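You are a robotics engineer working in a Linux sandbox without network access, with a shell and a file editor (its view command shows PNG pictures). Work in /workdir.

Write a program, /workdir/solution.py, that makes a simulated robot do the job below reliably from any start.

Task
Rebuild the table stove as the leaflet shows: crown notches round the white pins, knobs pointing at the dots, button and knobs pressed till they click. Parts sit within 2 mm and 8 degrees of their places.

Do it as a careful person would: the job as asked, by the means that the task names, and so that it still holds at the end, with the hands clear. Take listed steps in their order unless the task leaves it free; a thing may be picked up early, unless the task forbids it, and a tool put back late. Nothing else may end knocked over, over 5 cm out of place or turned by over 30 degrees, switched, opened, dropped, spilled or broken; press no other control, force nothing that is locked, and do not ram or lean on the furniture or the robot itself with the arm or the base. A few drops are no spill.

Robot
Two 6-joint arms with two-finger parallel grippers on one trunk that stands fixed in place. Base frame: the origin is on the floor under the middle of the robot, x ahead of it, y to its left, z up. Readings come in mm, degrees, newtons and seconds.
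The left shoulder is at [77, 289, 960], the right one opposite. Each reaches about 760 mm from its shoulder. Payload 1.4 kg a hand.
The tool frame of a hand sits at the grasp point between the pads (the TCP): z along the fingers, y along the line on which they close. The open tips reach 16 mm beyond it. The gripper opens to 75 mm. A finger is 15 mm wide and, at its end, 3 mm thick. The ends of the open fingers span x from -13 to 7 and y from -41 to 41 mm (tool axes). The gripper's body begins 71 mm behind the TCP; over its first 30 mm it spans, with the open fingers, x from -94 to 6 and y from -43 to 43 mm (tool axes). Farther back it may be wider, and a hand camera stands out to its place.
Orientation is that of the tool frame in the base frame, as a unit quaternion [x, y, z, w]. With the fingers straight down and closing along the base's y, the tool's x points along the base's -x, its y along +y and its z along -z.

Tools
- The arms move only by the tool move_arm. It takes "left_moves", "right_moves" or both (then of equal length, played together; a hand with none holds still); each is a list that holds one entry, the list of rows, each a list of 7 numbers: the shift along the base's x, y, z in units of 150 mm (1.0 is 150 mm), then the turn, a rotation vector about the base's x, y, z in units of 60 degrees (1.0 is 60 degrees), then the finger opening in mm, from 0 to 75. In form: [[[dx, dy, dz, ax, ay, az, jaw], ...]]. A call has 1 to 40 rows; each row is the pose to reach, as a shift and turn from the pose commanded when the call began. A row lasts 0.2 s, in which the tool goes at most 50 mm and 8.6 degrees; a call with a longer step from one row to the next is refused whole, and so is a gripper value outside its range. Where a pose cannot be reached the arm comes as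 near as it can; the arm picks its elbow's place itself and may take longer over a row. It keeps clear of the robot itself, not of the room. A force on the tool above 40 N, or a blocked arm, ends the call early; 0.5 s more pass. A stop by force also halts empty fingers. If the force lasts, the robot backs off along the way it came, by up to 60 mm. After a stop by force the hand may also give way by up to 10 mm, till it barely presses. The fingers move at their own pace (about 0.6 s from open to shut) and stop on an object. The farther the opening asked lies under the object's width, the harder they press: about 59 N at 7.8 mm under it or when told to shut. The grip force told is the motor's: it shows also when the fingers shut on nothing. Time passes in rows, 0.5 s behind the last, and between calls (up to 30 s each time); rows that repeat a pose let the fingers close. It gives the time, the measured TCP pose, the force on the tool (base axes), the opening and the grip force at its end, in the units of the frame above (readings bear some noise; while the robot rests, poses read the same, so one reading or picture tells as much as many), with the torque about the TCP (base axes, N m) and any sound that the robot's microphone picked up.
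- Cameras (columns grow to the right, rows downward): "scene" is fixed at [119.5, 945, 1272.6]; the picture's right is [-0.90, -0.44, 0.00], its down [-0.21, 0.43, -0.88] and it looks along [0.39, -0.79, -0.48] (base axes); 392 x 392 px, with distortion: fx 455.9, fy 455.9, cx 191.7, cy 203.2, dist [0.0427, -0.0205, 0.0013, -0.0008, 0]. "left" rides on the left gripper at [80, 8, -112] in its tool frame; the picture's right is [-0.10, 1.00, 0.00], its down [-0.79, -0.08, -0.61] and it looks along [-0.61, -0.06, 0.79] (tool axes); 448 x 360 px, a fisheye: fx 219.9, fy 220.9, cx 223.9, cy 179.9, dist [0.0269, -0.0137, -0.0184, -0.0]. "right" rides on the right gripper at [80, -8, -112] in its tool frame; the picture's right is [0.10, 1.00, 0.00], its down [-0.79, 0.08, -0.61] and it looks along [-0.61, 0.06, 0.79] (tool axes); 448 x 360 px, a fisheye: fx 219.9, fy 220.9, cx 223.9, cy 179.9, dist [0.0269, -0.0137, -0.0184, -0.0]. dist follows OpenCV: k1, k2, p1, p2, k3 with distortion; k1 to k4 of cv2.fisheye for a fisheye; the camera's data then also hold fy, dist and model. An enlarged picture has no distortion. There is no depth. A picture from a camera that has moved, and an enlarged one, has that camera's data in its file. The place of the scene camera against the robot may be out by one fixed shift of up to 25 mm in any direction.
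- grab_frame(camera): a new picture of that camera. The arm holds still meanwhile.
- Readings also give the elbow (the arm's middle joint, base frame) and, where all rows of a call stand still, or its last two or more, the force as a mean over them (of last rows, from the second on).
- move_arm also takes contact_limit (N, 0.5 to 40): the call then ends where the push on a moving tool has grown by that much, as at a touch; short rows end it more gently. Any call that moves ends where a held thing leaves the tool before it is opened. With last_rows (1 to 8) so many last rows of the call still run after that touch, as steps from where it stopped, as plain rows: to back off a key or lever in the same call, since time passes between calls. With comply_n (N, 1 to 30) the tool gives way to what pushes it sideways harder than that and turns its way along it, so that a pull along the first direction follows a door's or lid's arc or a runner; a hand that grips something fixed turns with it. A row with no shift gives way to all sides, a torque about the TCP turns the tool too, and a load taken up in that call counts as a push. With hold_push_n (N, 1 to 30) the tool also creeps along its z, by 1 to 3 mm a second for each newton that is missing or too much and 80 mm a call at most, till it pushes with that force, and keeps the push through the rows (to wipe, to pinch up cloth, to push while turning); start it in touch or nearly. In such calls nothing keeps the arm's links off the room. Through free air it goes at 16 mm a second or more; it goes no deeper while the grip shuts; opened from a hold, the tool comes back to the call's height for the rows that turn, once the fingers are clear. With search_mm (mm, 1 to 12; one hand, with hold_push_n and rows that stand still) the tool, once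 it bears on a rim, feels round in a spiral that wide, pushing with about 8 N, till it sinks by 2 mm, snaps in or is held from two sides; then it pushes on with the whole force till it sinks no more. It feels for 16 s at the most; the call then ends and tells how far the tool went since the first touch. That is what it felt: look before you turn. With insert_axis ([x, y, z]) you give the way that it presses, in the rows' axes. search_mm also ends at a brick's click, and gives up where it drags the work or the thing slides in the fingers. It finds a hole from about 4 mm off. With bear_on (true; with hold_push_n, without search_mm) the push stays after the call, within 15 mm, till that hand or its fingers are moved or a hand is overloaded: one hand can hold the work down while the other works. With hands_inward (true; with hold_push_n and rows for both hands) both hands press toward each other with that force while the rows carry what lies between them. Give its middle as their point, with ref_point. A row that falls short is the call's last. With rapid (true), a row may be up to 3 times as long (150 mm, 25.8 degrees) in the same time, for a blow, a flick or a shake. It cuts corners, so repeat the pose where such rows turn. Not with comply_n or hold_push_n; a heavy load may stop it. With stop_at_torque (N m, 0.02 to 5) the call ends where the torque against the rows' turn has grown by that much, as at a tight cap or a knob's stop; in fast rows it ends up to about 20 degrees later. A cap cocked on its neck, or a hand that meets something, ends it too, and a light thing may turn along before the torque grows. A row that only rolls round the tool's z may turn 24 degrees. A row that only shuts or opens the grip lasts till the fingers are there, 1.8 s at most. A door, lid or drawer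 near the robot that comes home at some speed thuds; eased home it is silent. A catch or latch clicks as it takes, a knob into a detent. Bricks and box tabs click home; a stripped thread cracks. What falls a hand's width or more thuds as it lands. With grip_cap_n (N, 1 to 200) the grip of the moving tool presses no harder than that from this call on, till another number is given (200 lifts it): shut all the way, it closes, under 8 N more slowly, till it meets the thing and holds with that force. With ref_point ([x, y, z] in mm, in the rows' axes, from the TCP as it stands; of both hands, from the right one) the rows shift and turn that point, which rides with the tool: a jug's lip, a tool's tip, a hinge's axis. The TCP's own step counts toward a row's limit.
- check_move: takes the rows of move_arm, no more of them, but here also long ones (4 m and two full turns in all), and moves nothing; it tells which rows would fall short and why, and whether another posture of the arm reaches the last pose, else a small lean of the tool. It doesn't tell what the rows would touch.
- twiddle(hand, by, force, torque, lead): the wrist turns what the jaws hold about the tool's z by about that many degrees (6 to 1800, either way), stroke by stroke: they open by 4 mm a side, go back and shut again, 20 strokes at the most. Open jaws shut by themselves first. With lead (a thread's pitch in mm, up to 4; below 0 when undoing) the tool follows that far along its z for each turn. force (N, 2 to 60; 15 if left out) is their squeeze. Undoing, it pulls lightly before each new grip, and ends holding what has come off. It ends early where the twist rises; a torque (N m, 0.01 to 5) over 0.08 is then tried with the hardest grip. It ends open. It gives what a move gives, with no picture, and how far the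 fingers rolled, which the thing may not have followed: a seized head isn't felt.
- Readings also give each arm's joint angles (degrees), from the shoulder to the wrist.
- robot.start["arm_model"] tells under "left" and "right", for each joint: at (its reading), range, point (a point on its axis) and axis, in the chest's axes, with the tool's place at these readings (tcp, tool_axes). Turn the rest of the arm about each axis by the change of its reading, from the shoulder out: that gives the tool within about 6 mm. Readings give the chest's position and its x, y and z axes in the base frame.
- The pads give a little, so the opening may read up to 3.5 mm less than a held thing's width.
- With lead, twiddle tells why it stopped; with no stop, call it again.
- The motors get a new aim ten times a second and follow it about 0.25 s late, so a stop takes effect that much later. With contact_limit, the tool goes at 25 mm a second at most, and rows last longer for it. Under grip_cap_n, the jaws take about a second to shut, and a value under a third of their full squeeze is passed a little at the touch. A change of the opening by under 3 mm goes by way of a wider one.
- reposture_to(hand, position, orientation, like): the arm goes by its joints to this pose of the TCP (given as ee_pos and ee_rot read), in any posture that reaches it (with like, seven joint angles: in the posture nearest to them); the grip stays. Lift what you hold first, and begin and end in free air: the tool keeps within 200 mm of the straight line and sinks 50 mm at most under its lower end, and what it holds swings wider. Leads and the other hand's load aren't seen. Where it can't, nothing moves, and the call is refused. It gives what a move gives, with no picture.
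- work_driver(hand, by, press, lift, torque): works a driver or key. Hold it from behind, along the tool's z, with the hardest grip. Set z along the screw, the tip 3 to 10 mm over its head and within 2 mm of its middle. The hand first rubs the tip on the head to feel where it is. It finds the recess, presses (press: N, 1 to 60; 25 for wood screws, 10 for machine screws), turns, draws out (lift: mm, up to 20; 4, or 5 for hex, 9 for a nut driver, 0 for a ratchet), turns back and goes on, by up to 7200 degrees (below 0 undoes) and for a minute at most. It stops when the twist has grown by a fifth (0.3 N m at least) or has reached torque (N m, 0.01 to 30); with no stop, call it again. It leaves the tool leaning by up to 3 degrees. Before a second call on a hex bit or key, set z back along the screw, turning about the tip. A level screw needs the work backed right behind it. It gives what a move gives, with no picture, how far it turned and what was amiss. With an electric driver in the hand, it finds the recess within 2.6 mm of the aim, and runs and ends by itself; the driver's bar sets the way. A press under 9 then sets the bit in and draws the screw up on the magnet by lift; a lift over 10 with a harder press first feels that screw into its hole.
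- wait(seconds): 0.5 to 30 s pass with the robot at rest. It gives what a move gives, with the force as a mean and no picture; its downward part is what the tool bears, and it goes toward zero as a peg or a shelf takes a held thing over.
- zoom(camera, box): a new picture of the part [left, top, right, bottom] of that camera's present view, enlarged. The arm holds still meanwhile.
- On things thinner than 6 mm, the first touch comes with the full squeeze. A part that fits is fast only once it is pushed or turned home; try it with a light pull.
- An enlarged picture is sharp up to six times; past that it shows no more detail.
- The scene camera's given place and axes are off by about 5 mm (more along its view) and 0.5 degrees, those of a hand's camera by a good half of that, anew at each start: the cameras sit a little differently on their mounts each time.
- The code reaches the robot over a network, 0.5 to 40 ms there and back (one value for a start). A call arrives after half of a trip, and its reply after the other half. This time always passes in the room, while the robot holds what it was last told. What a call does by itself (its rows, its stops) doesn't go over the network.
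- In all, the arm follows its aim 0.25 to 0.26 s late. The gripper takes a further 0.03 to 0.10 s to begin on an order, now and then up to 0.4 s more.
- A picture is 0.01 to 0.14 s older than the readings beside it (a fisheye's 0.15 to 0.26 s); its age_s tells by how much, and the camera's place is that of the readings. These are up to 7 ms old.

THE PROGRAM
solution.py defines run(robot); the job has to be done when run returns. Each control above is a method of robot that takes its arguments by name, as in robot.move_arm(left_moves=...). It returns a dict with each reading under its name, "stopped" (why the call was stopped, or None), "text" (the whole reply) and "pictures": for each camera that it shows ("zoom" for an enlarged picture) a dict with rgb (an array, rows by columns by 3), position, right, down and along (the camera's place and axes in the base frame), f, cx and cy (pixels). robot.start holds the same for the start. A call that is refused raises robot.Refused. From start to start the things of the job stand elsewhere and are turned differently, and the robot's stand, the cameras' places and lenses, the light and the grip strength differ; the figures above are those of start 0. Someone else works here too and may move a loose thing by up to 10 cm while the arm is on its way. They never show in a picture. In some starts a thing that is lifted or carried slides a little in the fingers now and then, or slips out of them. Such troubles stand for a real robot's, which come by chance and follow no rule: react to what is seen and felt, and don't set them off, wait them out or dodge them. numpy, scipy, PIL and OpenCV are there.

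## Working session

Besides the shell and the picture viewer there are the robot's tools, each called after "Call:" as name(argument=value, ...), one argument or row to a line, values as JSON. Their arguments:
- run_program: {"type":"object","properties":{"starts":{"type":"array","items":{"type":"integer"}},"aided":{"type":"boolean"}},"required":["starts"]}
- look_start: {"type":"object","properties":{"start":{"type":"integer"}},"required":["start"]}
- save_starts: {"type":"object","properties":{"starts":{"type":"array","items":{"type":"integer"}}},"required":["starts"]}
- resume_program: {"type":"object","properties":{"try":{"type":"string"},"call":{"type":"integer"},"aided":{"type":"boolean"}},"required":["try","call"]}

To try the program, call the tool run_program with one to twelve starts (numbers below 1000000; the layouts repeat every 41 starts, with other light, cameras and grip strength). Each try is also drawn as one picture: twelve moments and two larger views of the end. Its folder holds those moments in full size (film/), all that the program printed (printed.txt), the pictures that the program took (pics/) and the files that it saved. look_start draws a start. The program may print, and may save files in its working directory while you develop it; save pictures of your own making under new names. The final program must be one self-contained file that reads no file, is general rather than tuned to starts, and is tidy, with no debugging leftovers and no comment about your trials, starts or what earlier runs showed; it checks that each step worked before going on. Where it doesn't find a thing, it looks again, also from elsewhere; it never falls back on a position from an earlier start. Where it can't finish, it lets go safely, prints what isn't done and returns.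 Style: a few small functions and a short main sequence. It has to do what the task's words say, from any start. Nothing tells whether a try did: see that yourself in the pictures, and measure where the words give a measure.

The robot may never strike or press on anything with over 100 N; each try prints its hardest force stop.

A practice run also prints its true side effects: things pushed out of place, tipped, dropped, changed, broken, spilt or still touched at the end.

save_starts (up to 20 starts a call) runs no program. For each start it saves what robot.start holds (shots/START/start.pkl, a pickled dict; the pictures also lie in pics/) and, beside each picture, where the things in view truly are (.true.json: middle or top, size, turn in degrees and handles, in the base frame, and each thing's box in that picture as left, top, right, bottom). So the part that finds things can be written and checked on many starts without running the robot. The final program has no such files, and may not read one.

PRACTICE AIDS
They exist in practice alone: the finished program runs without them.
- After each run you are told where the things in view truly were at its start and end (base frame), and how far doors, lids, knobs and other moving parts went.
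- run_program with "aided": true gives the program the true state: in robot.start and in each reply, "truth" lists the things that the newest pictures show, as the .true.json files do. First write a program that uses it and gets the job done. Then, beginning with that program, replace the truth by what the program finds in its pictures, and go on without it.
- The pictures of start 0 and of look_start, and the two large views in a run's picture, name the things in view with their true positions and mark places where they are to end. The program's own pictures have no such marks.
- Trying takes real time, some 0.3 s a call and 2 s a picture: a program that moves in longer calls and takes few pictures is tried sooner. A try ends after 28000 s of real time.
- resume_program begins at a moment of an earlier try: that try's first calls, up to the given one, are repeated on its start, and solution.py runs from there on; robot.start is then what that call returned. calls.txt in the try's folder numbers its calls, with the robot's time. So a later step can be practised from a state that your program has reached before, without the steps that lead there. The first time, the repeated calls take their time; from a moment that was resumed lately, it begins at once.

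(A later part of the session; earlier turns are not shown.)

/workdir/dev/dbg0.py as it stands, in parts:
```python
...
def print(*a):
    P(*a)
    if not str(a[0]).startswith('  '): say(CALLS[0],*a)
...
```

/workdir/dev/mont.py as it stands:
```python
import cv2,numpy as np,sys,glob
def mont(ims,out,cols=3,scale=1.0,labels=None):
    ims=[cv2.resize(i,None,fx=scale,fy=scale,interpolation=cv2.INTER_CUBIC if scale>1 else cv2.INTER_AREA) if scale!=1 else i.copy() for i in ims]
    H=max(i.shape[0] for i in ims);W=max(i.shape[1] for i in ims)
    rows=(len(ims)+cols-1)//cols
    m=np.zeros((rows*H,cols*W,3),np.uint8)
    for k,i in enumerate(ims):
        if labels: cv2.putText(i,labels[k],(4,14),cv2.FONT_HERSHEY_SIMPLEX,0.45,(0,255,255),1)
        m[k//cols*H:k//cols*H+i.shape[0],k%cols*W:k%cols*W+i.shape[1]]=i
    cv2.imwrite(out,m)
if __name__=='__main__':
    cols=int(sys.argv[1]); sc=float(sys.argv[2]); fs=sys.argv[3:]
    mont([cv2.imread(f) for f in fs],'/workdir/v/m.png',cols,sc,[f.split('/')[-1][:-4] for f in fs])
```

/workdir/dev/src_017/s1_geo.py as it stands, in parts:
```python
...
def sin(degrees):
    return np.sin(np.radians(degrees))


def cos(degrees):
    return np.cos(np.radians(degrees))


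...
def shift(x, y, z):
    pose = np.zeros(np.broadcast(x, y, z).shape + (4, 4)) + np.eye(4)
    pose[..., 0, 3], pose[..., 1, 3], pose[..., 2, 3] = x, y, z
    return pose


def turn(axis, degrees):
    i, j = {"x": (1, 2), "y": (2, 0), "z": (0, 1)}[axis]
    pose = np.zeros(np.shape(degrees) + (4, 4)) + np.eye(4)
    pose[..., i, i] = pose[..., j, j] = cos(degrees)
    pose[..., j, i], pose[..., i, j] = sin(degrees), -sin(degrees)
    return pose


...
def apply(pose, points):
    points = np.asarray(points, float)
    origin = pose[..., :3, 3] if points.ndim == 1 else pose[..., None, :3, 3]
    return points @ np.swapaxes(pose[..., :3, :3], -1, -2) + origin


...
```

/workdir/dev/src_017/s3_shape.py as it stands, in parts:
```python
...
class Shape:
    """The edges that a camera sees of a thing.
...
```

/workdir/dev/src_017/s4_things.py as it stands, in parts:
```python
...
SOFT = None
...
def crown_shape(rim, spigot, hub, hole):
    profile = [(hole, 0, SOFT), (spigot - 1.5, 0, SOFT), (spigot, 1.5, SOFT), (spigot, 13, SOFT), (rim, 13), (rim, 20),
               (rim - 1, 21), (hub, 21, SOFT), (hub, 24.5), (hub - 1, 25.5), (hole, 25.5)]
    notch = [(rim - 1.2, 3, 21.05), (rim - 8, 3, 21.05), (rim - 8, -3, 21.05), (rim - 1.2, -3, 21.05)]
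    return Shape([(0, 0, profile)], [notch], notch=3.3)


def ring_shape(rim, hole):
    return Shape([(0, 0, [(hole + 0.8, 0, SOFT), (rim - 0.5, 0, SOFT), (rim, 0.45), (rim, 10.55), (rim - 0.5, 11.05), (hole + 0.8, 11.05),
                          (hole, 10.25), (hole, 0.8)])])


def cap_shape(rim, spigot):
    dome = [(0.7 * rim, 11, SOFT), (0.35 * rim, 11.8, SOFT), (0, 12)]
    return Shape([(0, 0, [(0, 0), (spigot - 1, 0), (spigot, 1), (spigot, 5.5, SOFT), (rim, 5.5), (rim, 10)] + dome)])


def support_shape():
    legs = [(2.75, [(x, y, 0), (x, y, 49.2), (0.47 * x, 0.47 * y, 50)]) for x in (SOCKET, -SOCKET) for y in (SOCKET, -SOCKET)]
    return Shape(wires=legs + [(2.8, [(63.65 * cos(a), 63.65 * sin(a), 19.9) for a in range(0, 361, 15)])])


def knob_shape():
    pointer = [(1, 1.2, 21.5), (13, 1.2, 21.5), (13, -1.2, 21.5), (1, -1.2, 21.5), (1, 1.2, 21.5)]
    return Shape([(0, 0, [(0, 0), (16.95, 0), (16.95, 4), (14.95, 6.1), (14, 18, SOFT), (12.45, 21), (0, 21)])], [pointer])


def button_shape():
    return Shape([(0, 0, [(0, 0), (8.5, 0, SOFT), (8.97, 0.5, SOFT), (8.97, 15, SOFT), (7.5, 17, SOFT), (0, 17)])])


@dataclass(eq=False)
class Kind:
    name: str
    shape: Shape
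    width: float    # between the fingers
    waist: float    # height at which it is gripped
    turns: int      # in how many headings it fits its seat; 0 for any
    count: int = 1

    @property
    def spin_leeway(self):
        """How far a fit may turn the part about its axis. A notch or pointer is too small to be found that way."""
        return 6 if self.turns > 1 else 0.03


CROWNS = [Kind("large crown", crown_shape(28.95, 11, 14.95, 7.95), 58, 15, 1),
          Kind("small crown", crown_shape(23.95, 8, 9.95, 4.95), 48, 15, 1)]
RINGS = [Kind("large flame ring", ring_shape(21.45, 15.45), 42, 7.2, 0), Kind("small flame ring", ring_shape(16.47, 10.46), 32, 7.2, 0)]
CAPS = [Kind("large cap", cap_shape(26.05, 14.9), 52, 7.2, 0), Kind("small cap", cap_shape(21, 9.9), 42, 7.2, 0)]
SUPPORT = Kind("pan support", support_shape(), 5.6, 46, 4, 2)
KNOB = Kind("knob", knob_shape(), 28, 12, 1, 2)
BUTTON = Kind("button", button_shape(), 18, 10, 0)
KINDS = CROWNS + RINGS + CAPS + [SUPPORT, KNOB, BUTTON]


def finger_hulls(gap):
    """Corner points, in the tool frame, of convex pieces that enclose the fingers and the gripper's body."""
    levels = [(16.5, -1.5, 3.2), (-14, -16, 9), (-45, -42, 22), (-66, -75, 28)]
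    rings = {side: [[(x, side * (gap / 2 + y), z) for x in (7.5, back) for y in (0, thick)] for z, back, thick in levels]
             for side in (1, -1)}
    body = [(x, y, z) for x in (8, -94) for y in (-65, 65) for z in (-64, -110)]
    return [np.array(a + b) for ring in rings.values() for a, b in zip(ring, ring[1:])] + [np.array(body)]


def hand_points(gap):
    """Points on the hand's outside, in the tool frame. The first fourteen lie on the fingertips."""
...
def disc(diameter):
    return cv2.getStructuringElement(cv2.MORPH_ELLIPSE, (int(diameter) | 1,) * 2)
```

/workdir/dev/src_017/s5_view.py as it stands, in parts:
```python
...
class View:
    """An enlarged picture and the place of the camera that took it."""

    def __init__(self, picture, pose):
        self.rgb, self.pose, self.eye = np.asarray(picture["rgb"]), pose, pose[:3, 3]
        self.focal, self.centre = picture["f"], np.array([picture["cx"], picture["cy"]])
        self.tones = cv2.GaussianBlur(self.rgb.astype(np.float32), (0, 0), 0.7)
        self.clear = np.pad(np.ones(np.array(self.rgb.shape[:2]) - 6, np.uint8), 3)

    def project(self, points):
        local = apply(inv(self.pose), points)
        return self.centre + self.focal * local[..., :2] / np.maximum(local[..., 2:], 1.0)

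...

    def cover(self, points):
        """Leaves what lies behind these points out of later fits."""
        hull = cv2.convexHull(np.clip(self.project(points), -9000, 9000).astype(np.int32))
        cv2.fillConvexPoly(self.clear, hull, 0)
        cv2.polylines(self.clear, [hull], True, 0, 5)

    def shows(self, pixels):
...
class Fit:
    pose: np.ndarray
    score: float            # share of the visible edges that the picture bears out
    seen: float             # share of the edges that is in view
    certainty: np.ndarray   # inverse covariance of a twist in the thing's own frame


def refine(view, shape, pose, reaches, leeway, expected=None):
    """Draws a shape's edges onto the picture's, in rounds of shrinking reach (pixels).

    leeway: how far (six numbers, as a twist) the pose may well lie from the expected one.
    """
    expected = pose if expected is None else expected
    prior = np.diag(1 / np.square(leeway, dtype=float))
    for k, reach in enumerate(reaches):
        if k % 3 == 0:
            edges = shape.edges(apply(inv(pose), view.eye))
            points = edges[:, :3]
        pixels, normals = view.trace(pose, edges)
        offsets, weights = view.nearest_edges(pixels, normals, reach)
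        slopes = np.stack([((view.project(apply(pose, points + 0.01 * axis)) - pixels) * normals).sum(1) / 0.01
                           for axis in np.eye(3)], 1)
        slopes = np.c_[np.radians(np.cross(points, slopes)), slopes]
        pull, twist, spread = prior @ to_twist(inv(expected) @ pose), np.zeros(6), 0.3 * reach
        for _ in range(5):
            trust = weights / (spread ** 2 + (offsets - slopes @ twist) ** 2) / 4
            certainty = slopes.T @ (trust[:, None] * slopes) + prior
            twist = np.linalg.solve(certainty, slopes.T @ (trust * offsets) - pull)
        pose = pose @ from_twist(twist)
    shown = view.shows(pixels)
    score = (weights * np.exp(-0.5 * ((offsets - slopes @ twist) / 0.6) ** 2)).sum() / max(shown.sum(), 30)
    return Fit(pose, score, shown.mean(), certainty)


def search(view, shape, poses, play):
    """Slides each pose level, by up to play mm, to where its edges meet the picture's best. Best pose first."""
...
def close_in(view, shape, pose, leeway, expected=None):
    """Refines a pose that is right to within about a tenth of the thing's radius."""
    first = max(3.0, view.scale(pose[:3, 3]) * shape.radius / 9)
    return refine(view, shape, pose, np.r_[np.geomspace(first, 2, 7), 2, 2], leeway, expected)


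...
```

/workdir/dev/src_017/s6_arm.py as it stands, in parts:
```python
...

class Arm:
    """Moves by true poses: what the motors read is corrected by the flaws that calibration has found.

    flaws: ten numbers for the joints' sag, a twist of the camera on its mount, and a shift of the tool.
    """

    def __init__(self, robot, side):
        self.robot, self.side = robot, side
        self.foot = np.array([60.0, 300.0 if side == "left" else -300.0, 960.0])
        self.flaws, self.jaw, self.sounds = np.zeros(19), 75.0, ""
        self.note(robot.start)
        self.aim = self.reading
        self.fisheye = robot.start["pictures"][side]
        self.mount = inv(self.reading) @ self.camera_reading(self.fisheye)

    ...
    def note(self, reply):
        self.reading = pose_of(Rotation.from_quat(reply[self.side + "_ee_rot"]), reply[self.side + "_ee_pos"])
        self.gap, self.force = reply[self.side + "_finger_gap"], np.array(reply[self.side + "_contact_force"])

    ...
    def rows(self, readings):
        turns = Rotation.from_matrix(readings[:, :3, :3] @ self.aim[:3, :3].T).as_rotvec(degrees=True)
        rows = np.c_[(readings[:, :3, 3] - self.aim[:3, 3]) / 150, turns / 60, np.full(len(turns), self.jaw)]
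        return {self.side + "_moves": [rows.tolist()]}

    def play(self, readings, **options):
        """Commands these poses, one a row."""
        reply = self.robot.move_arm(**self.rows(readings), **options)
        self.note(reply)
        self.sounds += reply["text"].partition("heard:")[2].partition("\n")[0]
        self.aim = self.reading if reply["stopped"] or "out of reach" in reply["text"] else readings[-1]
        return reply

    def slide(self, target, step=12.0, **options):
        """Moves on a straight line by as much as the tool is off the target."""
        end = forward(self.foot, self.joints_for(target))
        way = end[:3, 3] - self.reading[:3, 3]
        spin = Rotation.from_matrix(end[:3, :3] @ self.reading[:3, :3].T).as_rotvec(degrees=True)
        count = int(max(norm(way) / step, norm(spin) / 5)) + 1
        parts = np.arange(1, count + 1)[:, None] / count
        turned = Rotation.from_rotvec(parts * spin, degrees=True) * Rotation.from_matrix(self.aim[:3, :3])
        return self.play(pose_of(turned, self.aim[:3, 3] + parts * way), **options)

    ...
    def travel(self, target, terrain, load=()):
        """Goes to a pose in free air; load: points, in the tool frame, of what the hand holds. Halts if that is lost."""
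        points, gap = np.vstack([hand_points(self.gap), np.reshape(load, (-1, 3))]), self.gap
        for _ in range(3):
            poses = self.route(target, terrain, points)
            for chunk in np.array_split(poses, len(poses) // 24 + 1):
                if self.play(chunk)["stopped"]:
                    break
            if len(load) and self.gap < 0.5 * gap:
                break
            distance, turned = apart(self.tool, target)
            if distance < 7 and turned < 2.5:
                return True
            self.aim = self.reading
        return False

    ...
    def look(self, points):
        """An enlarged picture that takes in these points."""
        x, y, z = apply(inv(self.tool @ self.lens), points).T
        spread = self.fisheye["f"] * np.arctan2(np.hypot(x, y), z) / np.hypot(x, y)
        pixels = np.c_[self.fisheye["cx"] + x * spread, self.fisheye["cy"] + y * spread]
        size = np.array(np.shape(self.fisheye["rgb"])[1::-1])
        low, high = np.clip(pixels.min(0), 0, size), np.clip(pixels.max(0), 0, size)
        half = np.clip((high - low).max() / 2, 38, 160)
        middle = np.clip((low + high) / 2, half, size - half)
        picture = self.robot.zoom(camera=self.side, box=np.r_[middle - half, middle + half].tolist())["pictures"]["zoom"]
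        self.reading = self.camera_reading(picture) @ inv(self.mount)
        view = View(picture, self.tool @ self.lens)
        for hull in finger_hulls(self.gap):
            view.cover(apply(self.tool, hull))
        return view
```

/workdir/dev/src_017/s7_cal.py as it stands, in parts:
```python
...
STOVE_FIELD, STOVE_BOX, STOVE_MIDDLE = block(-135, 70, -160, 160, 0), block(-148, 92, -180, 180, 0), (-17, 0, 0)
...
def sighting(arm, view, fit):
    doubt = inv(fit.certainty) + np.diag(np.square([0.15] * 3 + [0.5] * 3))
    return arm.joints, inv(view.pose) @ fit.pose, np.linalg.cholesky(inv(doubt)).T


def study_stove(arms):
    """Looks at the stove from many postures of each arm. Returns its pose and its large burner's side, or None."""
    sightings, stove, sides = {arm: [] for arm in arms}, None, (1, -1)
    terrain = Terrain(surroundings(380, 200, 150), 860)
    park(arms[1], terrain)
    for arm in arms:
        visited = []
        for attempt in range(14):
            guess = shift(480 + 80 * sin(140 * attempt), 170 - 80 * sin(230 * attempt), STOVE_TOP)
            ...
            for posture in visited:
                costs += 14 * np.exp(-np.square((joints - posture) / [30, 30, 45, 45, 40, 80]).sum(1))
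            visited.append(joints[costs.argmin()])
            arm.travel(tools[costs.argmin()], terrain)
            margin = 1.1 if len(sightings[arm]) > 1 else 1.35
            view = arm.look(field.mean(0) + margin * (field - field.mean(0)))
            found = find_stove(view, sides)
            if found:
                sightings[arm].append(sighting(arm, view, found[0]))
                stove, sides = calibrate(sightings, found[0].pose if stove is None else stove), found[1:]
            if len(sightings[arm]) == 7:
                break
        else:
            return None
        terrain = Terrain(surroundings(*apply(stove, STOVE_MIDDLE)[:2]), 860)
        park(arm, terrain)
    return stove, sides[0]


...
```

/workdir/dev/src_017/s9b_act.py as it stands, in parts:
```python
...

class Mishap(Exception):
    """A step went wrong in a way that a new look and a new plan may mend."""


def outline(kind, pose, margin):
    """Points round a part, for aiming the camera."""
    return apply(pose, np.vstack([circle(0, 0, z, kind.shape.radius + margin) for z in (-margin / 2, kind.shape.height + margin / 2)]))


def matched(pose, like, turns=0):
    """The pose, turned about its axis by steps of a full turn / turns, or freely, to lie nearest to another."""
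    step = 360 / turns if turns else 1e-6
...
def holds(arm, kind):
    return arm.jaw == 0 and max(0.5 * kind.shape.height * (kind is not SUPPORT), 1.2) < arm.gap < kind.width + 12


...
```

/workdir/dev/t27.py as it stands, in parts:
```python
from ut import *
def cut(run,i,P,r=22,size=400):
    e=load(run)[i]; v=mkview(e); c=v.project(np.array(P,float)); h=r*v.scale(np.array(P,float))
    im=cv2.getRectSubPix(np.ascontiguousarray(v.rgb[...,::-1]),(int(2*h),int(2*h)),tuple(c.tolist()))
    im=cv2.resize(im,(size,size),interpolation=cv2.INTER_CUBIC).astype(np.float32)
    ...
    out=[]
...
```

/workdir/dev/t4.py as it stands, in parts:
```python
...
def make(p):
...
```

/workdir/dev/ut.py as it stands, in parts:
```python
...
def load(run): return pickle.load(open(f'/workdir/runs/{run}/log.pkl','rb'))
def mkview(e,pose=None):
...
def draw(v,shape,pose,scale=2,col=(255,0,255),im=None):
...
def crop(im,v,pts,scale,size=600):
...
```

View /workdir/v/m.png

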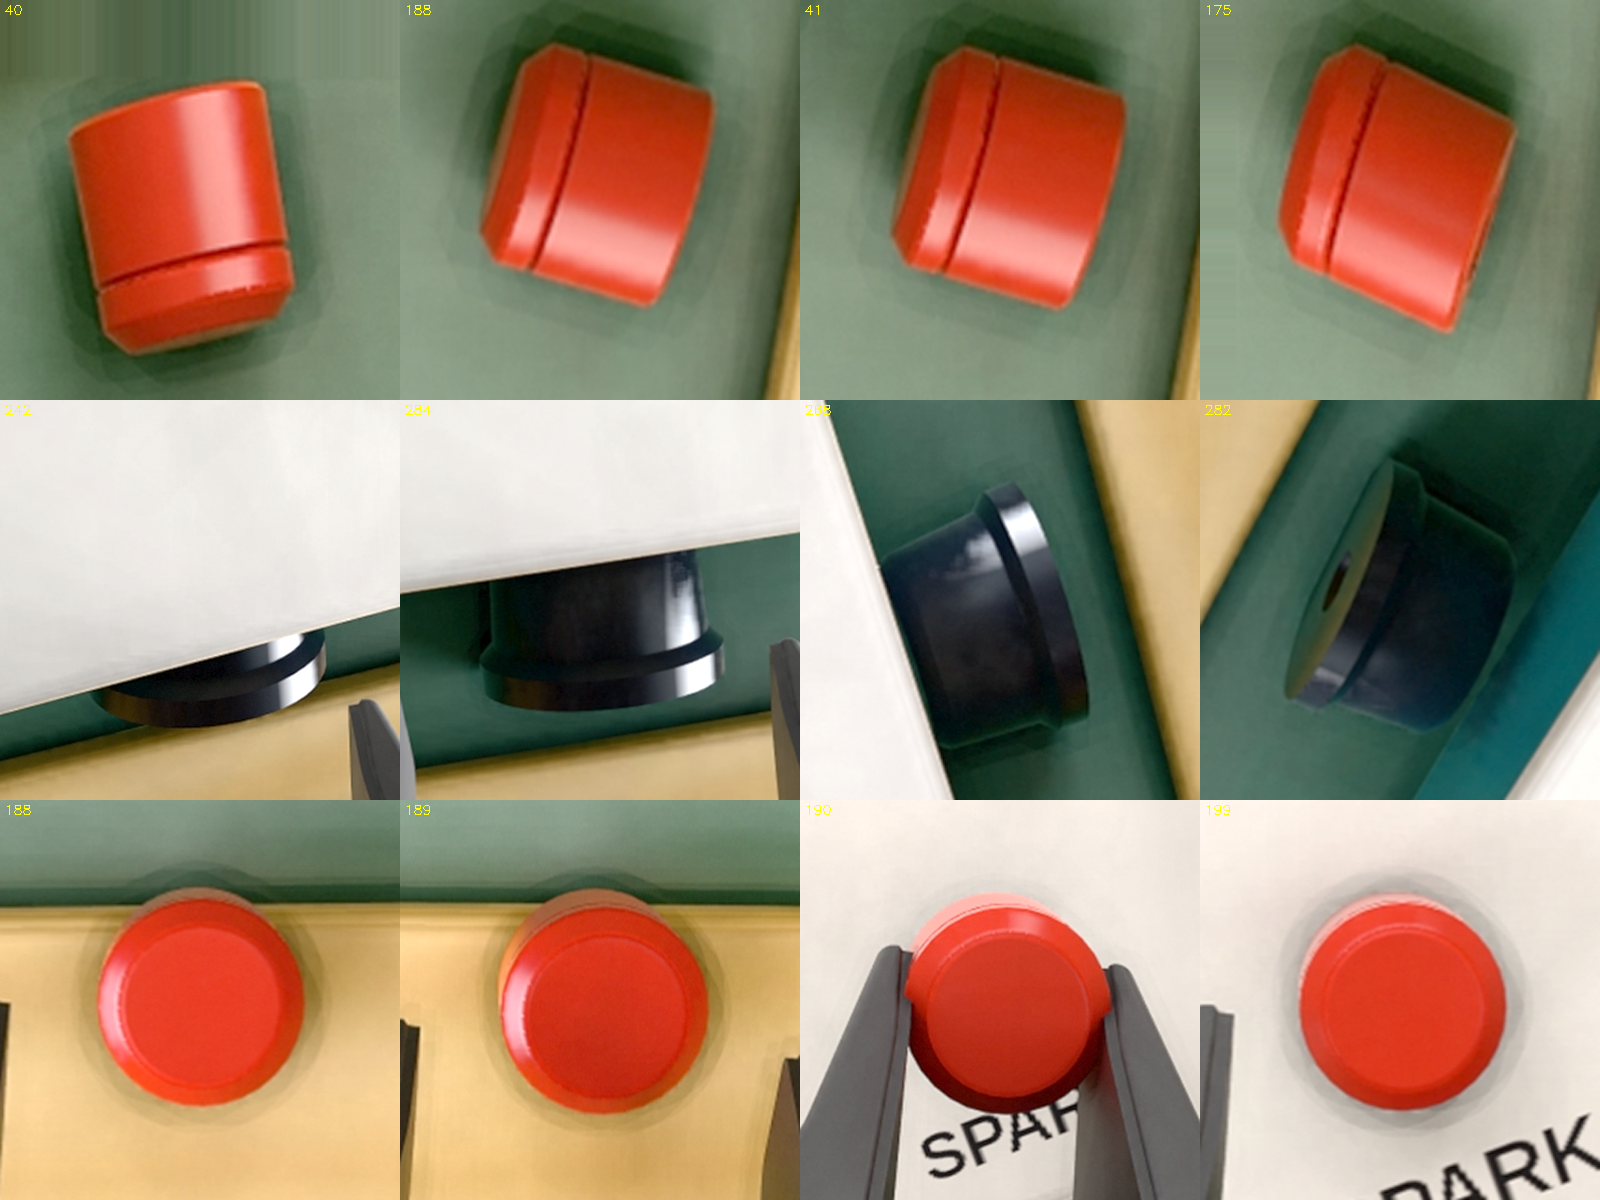

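```bash
cd /workdir/dev; cat t22.py | head -40; cat joint.py | head -60
```

```text
from joint import *
import joint
p={**P0,**pickle.load(open('joint.pkl','rb'))[0]}
# bare-stove pictures from calibration
data=[]
for run,large in (('015_start4',1),('015_start9',1)):
    L=load(run); st=[e for e in L if e['kind']=='state'][0]
    for i,e in enumerate(L):
        if e['kind']=='look' and e['tag']=='study_stove':
            v=mkview(e); r=find_stove(v,(large,))
            if r: data.append(dict(id=(run,i),v=v,large=large,built=[],seat=np.eye(4),span=400,pose=r[0].pose))
data+=[dict(it,span=400) for it in collect(['015_start4','015_start9'],singles=False) if it['id'][1]<145 and it['id'][1] not in(87,94,88)]
print(len(data)); S=shapes(p)
mont([draw(it['v'],assemble(S,p,it),it['pose'],1.4,(255,0,255)) for it in data[2:5]+data[30:33]],'/workdir/v/m.png',3)
fixed=[k for k in p if k not in('px0','px1','py','pt','pb','pr','sockH','sockR','dishZ','stemH','stemX','dotX','baseZ','pinH')]
for reach in (5,4,3,2,2):
    p,sd=step(p,data,fixed,reach,lam=1); print(reach,round(np.mean([it['score'] for it in data]),3),' '.join('%s=%.2f'%(k,p[k]) for k in sd))
pickle.dump((p,None),open('joint2.pkl','wb'))
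from ut import *
from scipy.spatial import cKDTree
O=lambda p:type('o',(),p)
def stove(p,large):
    g=O(p); bodies=[(x,y,[(0,0),(g.sockR,0),(g.sockR,g.sockH,SOFT),(0,g.sockH)]) for x,y,_ in SOCKETS]
    for side,radius,bore,pin,dish in ((large,g.baseL,g.boreL,g.pinL,g.dishL),(-large,g.baseS,g.boreS,g.pinS,g.dishS)):
        y=side*BURNER_Y
        base=[(0,g.dishZ),(radius,g.dishZ),(radius,g.baseZ-.5),(radius-.5,g.baseZ),(bore+1.2,g.baseZ),(bore,g.baseZ-1.2),(bore,1,SOFT),(0,1)]
        bodies+=[(0,y,[(0,-1),(dish,g.dishZ),(0,g.dishZ)]),(0,y,base),(pin,y,peg(g.pinR,g.pinH,1)),(g.stemX,y,peg(g.stemR,g.stemH,1.2)),(g.dotX,y,[(0,-1),(g.dotR,g.dotZ),(0,g.dotZ)])]
    border=np.array([(x,y,w) for x,w in((g.px0,180),(g.px1,0)) for y in range(-168,169,4)]+[(x,y,w) for y,w in((-g.py,-90),(g.py,90)) for x in range(-136,82,4)])
    edge=[(-9,g.pt),(-g.pb,g.pt,SOFT),(0,g.pt+g.pb,SOFT),(0,-g.pr,SOFT),(-.3*g.pr,-.3*g.pr,SOFT),(-g.pr,0,SOFT),(-9,0)]
    return Shape(bodies+[(g.stemX,0,peg(g.stemR,g.stemH,1.2))],plate=(border[:,:2],border[:,2],edge))
def crown(p,s):
    g=O(p); rim,spigot,hub,hole=(p[k+s] for k in('crR','crSp','crHub','crHole'))
    profile=[(hole,0,SOFT),(spigot-1.5,0,SOFT),(spigot,1.5,SOFT),(spigot,g.cz0,SOFT),(rim,g.cz0),(rim,g.cz1-g.cc),(rim-g.cc,g.cz1),(hub,g.cz1,SOFT),(hub,g.cz2-1),(hub-1,g.cz2),(hole,g.cz2)]
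    z=g.cz1+.05; notch=[(rim-1.2,3,z),(rim-8,3,z),(rim-8,-3,z),(rim-1.2,-3,z)]
    return Shape([(0,0,profile)],[notch],notch=3.3)
def ring(p,s):
    g=O(p); rim,hole=p['riR'+s],p['riHole'+s]
    return Shape([(0,0,[(hole+g.rc2,0,SOFT),(rim,0),(rim,g.rh-g.rc),(rim-g.rc,g.rh),(hole+g.rc2,g.rh),(hole,g.rh-g.rc2),(hole,g.rc3)])])
def cap(p,s):
    g=O(p); rim,sp=p['caR'+s],p['caSp'+s]
    return Shape([(0,0,[(0,0),(sp-1,0),(sp,1),(sp,g.pz0,SOFT),(rim,g.pz0),(rim,g.pz1),(.7*rim,g.pza,SOFT),(.35*rim,g.pzb,SOFT),(0,g.pz2)])])
def support(p):
    g=O(p)
    legs=[(g.legr,[(x*g.leg,y*g.leg,0),(x*g.leg2,y*g.leg2,g.topz),(x*g.inn,y*g.inn,g.innz)]) for x in(1,-1) for y in(1,-1)]
    return Shape(wires=legs+[(g.ringr,[(g.ringR*cos(a+g.ph),g.ringR*sin(a+g.ph),g.ringz) for a in range(0,361,15)])])
def knob(p):
    g=O(p); z=g.kh+g.kpz; pointer=[(g.kp0,g.kpw,z),(g.kp1,g.kpw,z),(g.kp1,-g.kpw,z),(g.kp0,-g.kpw,z),(g.kp0,g.kpw,z)]
    return Shape([(0,0,[(0,0),(g.kR,0),(g.kR,g.kz0),(g.kR1,g.kz1),(g.kR2,g.kz2,SOFT),(g.kR3,g.kh),(0,g.kh)])],[pointer])
def button(p):
    g=O(p); return Shape([(0,0,[(0,0),(8.5,0,SOFT),(g.bR,.5,SOFT),(g.bR,g.bz,SOFT),(g.bR1,g.bh,SOFT),(0,g.bh)])])
MAKE={'stove1':lambda p:stove(p,1),'stove-1':lambda p:stove(p,-1),'large crown':lambda p:crown(p,'L'),'small crown':lambda p:crown(p,'S'),'large flame ring':lambda p:ring(p,'L'),'small flame ring':lambda p:ring(p,'S'),
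 'large cap':lambda p:cap(p,'L'),'small cap':lambda p:cap(p,'S'),'pan support':support,'knob':knob,'button':button}
P0=dict(sockR=7.4,sockH=6,baseL=20.95,baseS=15.95,boreL=11.4,boreS=8.4,pinL=25,pinS=20,dishL=46.95,dishS=46.95,dishZ=.3,baseZ=14.2,pinR=1.9,pinH=27.2,stemX=-115,stemR=2.9,stemH=11.1,dotX=-90.4,dotR=2.7,dotZ=.1,
 crRL=28.95,crRS=23.95,crSpL=11,crSpS=8,crHubL=14.95,crHubS=9.95,crHoleL=7.95,crHoleS=4.95,cz0=13,cz1=21,cz2=25.5,cc=1,
 riRL=21.45,riRS=16.45,riHoleL=15.45,riHoleS=10.45,rh=11,rc=.5,rc2=.8,rc3=.7,caRL=25.95,caRS=20.95,caSpL=14.9,caSpS=9.9,pz0=5.5,pz1=10,pza=11,pzb=11.8,pz2=12,
 legr=2.8,leg=45,leg2=45,topz=50.4,inn=21.1,innz=51.2,ringr=2.8,ringR=63.8,ringz=22,ph=0,
 kR=16.95,kz0=4,kR1=14.95,kz1=6.1,kR2=14,kz2=18,kR3=12.45,kh=21,kpz=.5,kp0=1,kp1=13,kpw=1.2,bR=8.97,bz=15,bR1=7.5,bh=17,
 px0=-147.9,px1=92,py=180,pt=-8.25,pb=.75,pr=4,Hcrown=2,Hring=23,Hcap=28.5,Hsupport=.3,Hknob=1,Hbutton=1)
def shapes(p): return {k:f(p) for k,f in MAKE.items()}
def assemble(S,p,item):
    if 'single' in item: return S[item['single']]
    return Assembly([(S['stove%d'%item['large']],np.eye(4))]+[(S[n],shift(q[0,3],q[1,3],p['H'+n.split()[-1]])) for n,q in item['built']],item['seat'][:3,3],item['span'])
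def collect(runs,bad=(),singles=True):
    data=[]
    for run in runs:
        L=load(run); held=None
        for i,e in enumerate(L):
            if e['kind']!='look' or not e['fits'] or (run,i) in bad: continue
            v=mkview(e); F={f[0]=='stove':f for f in e['fits']}
            if e['tag']=='measure_held': held=(F[False][0],inv(e['tool'])@F[False][1])
            if True in F:
                it=dict(id=(run[-6:],i,e['tag'][:4]),v=v,large=e['large'],built=list(e['built']),seat=e['seat'],span=130,pose=F[True][1])
                if e['tag']=='seated': it['built'].append((F[False][0],e['seat']))
                else:
                    k=[k for k in KINDS if k.name==held[0]][0]
                    for h in k.shape.hulls[:-1 if k is SUPPORT else None]: v.cover(apply(e['tool']@held[1],h))
                if F[True][2]>.4: data.append(it)
            elif singles and F[False][2]>.55 and e['tag']!='gather': data.append(dict(id=(run[-6:],i,F[False][0]),v=v,single=F[False][0],pose=F[False][1]))
```

```bash
cd /workdir/dev; cat > t28.py <<'E'
from ut import *
from t27 import seen
def button(p):
    g=type('o',(),p)
    ring=lambda z:[(g.R*1.005*cos(a),g.R*1.005*sin(a),z) for a in range(0,361,15)]
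    return Shape([(0,0,[(0,0),(g.R-.4,0,SOFT),(g.R,.4,SOFT),(g.R,g.z1,SOFT),(g.R1,g.h),(0,g.h)])],[ring(g.g0)])
def crown(p,rim=23.95,spigot=8,hub=9.95,hole=4.95):
    g=type('o',(),p)
    profile=[(hole,0),(spigot-g.c0,0),(spigot,g.c1),(spigot,g.z0,SOFT),(rim-g.c2,g.z0),(rim,g.z0+g.c2),(rim,20),(rim-1,21),(hub,21,SOFT),(hub,24.5),(hub-1,25.5),(hole,25.5)]
    return Shape([(0,0,profile)],notch=0)
def att(shape,tilts):
    poses=np.array([turn('z',w)@turn('y',t) for t,c in tilts for w in np.arange(c)*360/c])
    x,y,_=apply(poses,shape.middle).T
    return shift(-x,-y,-apply(poses,shape.points)[...,2].min(1))@poses
def tune(make,p,items,keys,steps=(.4,.2,.1)):
    def total(p,keep=False):
        sh=make(p); s=0
        for it in items:
            f=refine(it[0],sh,it[1],(4,3,2,2),(6,6,.03,4,4,4)); s+=f.score
            if keep: it[1]=f.pose
        return s/len(items)
    best=total(p,True); print('start',best)
    for st in steps:
        for k in keys:
            for d in(st,-st):
                while True:
                    q={**p,k:p[k]+d}; s=total(q)
                    if s>best+.001: p,best=q,s
                    else: break
        best=total(p,True); print(round(best,3),{k:round(v,2) for k,v in p.items()})
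    return p
ims=[]
p=dict(R=8.97,z1=15,R1=7.2,h=17,g0=12.2); sh=button(p); items=[]; L=load('017_start1')
for i in(40,188,41,175,46):
    v=mkview(L[i]); fits=[close_in(v,sh,q,(6,6,.03,6,6,4)) for q in search(v,sh,shift(387,-274,740)@att(sh,[(90,24)]),15)[:8]]
    f=max(fits,key=lambda f:f.score); print(i,[round(f.score,2) for f in fits],f.pose[:3,2]); items.append([v,f.pose])
for run in('017_start4','017_start19','017_start26','017_start27'):
    items+=[[mkview(e),e['fits'][-1][1]] for e in load(run) if e['kind']=='look' and e['fits'] and e['fits'][-1][0]=='button' and e['fits'][-1][2]>.8 and e['tag']=='measure_loose'][:2]
p=tune(button,p,items,['z1','R1','h','g0']); sh=button(p)
ims+=[crop(draw(v,sh,q,6),v,apply(q,sh.points),6,400) for v,q in items[:3]+items[-1:]]
p=dict(c0=1.2,c1=1.2,z0=13,c2=1); sh=crown(p); items=[]; L=load('017_start9')
for i in(101,103,104,109,112,113,129):
    v=mkview(L[i]); q=L[i]['fits'][-1][1]@shift(0,0,34)@turn('y',180); f=close_in(v,sh,q,(6,6,.03,6,6,4)); print(i,round(f.score,2),end=' '); items.append([v,f.pose])
p=tune(crown,p,items,list(p)); sh=crown(p)
ims+=[crop(draw(v,sh,q,3),v,apply(q,sh.points),3,400) for v,q in items[:4]]
mont(ims,'/workdir/v/m.png',4)
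E
python3 t28.py
```

```text
40 [np.float64(0.68), np.float64(0.37), np.float64(0.48), np.float64(0.39), np.float64(0.35), np.float64(0.54), np.float64(0.4), np.float64(0.47)] [-0.17 -0.98  0.  ]
188 [np.float64(0.49), np.float64(0.5), np.float64(0.37), np.float64(0.45), np.float64(0.34), np.float64(0.41), np.float64(0.55), np.float64(0.39)] [-0.11 -0.99 -0.01]
41 [np.float64(0.77), np.float64(0.52), np.float64(0.46), np.float64(0.4), np.float64(0.36), np.float64(0.77), np.float64(0.34), np.float64(0.33)] [-0.16 -0.99  0.04]
175 [np.float64(0.83), np.float64(0.62), np.float64(0.39), np.float64(0.63), np.float64(0.33), np.float64(0.3), np.float64(0.33), np.float64(0.39)] [-0.17 -0.98  0.05]
46 [np.float64(0.44), np.float64(0.5), np.float64(0.39), np.float64(0.45), np.float64(0.33), np.float64(0.65), np.float64(0.39), np.float64(0.36)] [-0.14 -0.99  0.05]
start 0.6902704095763679
0.699 {'R': 8.97, 'z1': 15.0, 'R1': 7.2, 'h': 17, 'g0': 12.2}
0.708 {'R': 8.97, 'z1': 15.0, 'R1': 7.0, 'h': 17.2, 'g0': 12.2}
0.726 {'R': 8.97, 'z1': 14.8, 'R1': 7.0, 'h': 17.1, 'g0': 12.2}
101 0.62 103 0.49 104 0.49 109 0.52 112 0.56 113 0.49 129 0.55 start 0.5277658639238293
0.76 {'c0': 1.2, 'c1': 1.2, 'z0': 12.2, 'c2': 1}
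0.827 {'c0': 1.2, 'c1': 1.4, 'z0': 12.0, 'c2': 1}
0.852 {'c0': 1.2, 'c1': 1.2, 'z0': 12.0, 'c2': 1}
```

View /workdir/v/m.png

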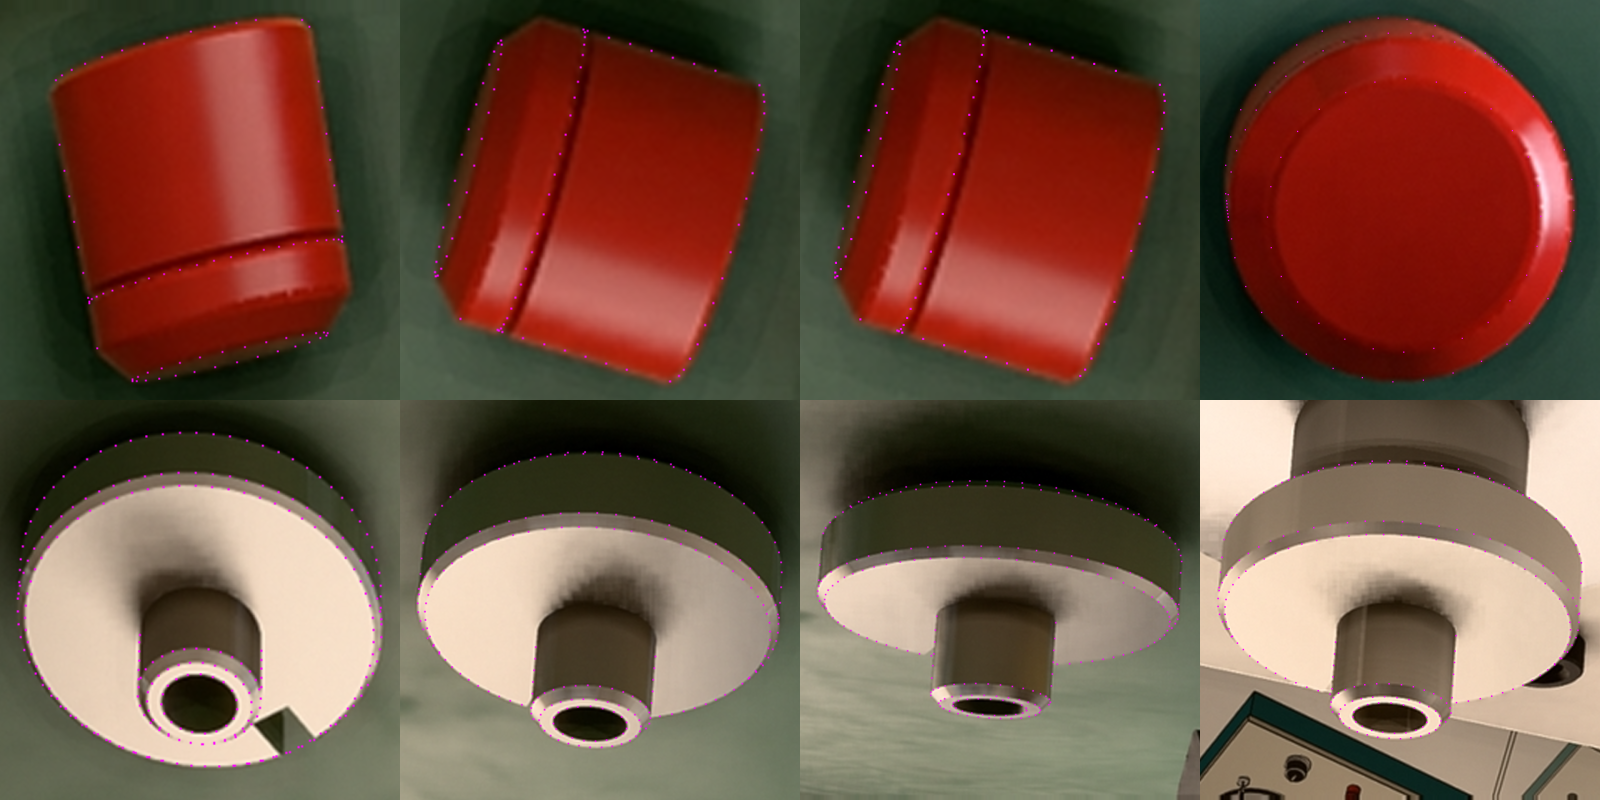

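```bash
cd /workdir/src; python3 - <<'E'
import re
def sub(f,a,b,n=1):
    s=open(f).read(); assert s.count(a)>=1,(f,a); open(f,'w').write(s.replace(a,b) if n==0 else s.replace(a,b,n))
f='s4_things.py'
sub(f,'''    profile = [(hole, 0, SOFT), (spigot - 1.5, 0, SOFT), (spigot, 1.5, SOFT), (spigot, 13, SOFT), (rim, 13), (rim, 20),
               (rim - 1, 21), (hub, 21, SOFT), (hub, 24.5), (hub - 1, 25.5), (hole, 25.5)]''',
'''    profile = [(hole, 0), (spigot - 1.2, 0), (spigot, 1.2, SOFT), (spigot, 12, SOFT), (rim - 1, 12), (rim, 13), (rim, 20),
               (rim - 1, 21), (hub, 21, SOFT), (hub, 24.5), (hub - 1, 25.5), (hole, 25.5)]''')
sub(f,'''    return Shape([(0, 0, [(0, 0), (16.95, 0), (16.95, 4), (14.95, 6.1), (14, 18, SOFT), (12.45, 21), (0, 21)])], [pointer])''',
'''    profile = [(0, 0), (16.95, 0), (16.95, 4), (14.95, 6.1), (14, 18, SOFT), (12.45, 21), (0, 21)]
    return Shape([(0, 0, profile)], [pointer])''')
sub(f,'''    return Shape([(0, 0, [(0, 0), (8.5, 0, SOFT), (8.97, 0.5, SOFT), (8.97, 15, SOFT), (7.5, 17, SOFT), (0, 17)])])''',
'''    groove = [(9.02 * cos(a), 9.02 * sin(a), 12.2) for a in range(0, 361, 15)]
    profile = [(0, 10), (3.3, 10, SOFT), (3.3, 0), (8.57, 0, SOFT), (8.97, 0.4, SOFT), (8.97, 14.9, SOFT), (7, 17.05), (0, 17.05)]
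    return Shape([(0, 0, profile)], [groove])''')
s=open(f).read()
a=s.index('@dataclass(eq=False)\nclass Kind'); b=s.index('def finger_hulls')
s=s[:a]+'''@dataclass(eq=False)
class Kind:
    name: str
    shape: Shape
    colour: str
    width: float    # between the fingers
    waist: float    # height at which it is gripped
    turns: int      # in how many headings it fits its seat; 0 for any
    rests: tuple    # the leans at which it can lie
    count: int = 1

    @property
    def spin_leeway(self):
        """How far a fit may turn the part about its axis. A notch or pointer is too small to be found that way."""
        return 6 if self.turns > 1 else 0.03


CROWNS = [Kind("large crown", crown_shape(28.95, 11, 14.95, 7.95), "grey", 58, 15, 1, (0, 180)),
          Kind("small crown", crown_shape(23.95, 8, 9.95, 4.95), "grey", 48, 15, 1, (0, 180))]
RINGS = [Kind("large flame ring", ring_shape(21.45, 15.45), "brass", 42, 7.2, 0, (0, 90)),
         Kind("small flame ring", ring_shape(16.47, 10.46), "brass", 32, 7.2, 0, (0, 90))]
CAPS = [Kind("large cap", cap_shape(26.05, 14.9), "black", 52, 7.2, 0, (0, 180)),
        Kind("small cap", cap_shape(21, 9.9), "black", 42, 7.2, 0, (0, 180))]
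SUPPORT = Kind("pan support", support_shape(), "black", 5.6, 46, 4, (0,), 2)
KNOB = Kind("knob", knob_shape(), "black", 28, 12, 1, (0, 90, 180), 2)
BUTTON = Kind("button", button_shape(), "red", 18, 10, 0, (0, 90, 180))
KINDS = CROWNS + RINGS + CAPS + [SUPPORT, KNOB, BUTTON]


'''+s[b:]
open(f,'w').write(s)

f='s5_view.py'
sub(f,'''    """An enlarged picture and the place of the camera that took it."""

    def __init__(self, picture, pose):
        self.rgb, self.pose, self.eye = np.asarray(picture["rgb"]), pose, pose[:3, 3]''',
'''    """An enlarged picture, the place of the camera that took it, and the colour in which that camera shows white."""

    def __init__(self, picture, pose, white):
        self.rgb, self.pose, self.eye, self.white = np.asarray(picture["rgb"]), pose, pose[:3, 3], white''')
sub(f,'''    def cover(self, points):
        """Leaves what lies behind these points out of later fits."""
        hull = cv2.convexHull(np.clip(self.project(points), -9000, 9000).astype(np.int32))
        cv2.fillConvexPoly(self.clear, hull, 0)
        cv2.polylines(self.clear, [hull], True, 0, 5)
''','''    def silhouette(self, hulls):
        """The pixels in which these convex pieces appear."""
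        mask = np.zeros_like(self.clear)
        for hull in hulls:
            cv2.fillConvexPoly(mask, cv2.convexHull(np.clip(self.project(hull), -9000, 9000).astype(np.int32)), 1)
        return mask

    def cover(self, hulls):
        """Leaves what lies behind these convex pieces out of later fits."""
        self.clear &= 1 - cv2.dilate(self.silhouette(hulls), disc(5))

    def tint(self, colour):
        """How well each pixel has this colour, from 0 to 1."""
        r, g, b = np.moveaxis(self.tones / self.white + 4, -1, 0)
        margins = {"red": [r / g / 2.2], "brass": [0.36 * g / b, r / g / 0.9, 2 * g / r],
                   "black": [62 / np.maximum(r, g), (r + 5) / g / 0.85, (b + 7) / r / 0.72],
                   "grey": [g / 36, r / g / 0.86, b / r / 0.68]}[colour]
        return np.clip(4 * np.min(margins, 0) - 3.5, 0, 1).astype(np.float32)
''')
sub(f,'''    seen: float             # share of the edges that is in view
''','''    seen: float             # share of the edges that is in view
    count: int              # number of edge points in view
''')
sub(f,'return Fit(pose, score, shown.mean(), certainty)','return Fit(pose, score, shown.mean(), shown.sum(), certainty)')

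f='s6_arm.py'
sub(f,'''class Arm:
''','''class Mishap(Exception):
    """A step went wrong in a way that a new look and a new plan may mend."""


class Dropped(Mishap):
    def __str__(self):
        return "the part slipped out of the fingers"


class Arm:
''')
sub(f,'self.flaws, self.jaw, self.sounds = np.zeros(19), 75.0, ""','self.flaws, self.jaw, self.sounds, self.white = np.zeros(19), 75.0, "", np.ones(3)')
sub(f,'''        reply = self.robot.move_arm(**self.rows(readings), **options)
        self.note(reply)''','''        try:
            reply = self.robot.move_arm(**self.rows(readings), **options)
        except self.robot.Refused as refusal:
            raise Mishap(f"a move was refused: {refusal}") from None
        self.note(reply)''')
sub(f,'''readings[-1]
        return reply
''','''readings[-1]
        if "left the tool" in reply["text"]:
            raise Dropped
        return reply
''')
sub(f,'''        """Moves on a straight line by as much as the tool is off the target."""''','''        """Moves on a straight line by as much as the tool is off the target, and comes to rest."""''')
sub(f,'parts = np.arange(1, count + 1)[:, None] / count','parts = np.minimum(np.arange(1, count + 3)[:, None] / count, 1)')
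sub(f,'''what the hand holds. Halts if that is lost."""
        points, gap = np.vstack([hand_points(self.gap), np.reshape(load, (-1, 3))]), self.gap''','''what the hand holds."""
        points = np.vstack([hand_points(self.gap), np.reshape(load, (-1, 3))])''')
sub(f,'''            if len(load) and self.gap < 0.5 * gap:
                break
''','')
sub(f,'''        view = View(picture, self.tool @ self.lens)
        for hull in finger_hulls(self.gap):
            view.cover(apply(self.tool, hull))
''','''        view = View(picture, self.tool @ self.lens, self.white)
        view.cover([apply(self.tool, hull) for hull in finger_hulls(self.gap)])
''')
f='s7_cal.py'
sub(f,'''def study_stove(arms):''','''def white_of(view, stove):
    """The colour of the stove's white top in a picture."""
    tones = view.tones[(view.silhouette([apply(stove, STOVE_FIELD)]) & view.clear) > 0]
    return np.median(tones / (tones.mean(1, keepdims=True) + 1e-6), 0)


def study_stove(arms):''')
sub(f,'''                sightings[arm].append(sighting(arm, view, found[0]))
''','''                sightings[arm].append(sighting(arm, view, found[0]))
                arm.white = arm.white + (white_of(view, found[0].pose) - arm.white) / len(sightings[arm])
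''')
E
cat s3_shape.py | sed -n 18,34p >/dev/null; grep -n "cover(" *.py
```

```text
s5_view.py:34:    def cover(self, hulls):
s6_arm.py:154:        view.cover([apply(self.tool, hull) for hull in finger_hulls(self.gap)])
s9b_act.py:63:def cover(view, kind, pose):
s9b_act.py:65:        view.cover(apply(pose, hull))
s9b_act.py:96:    cover(view, kind, fit.pose)
s9b_act.py:216:        cover(view, seat.kind, arm.tool @ held)
```

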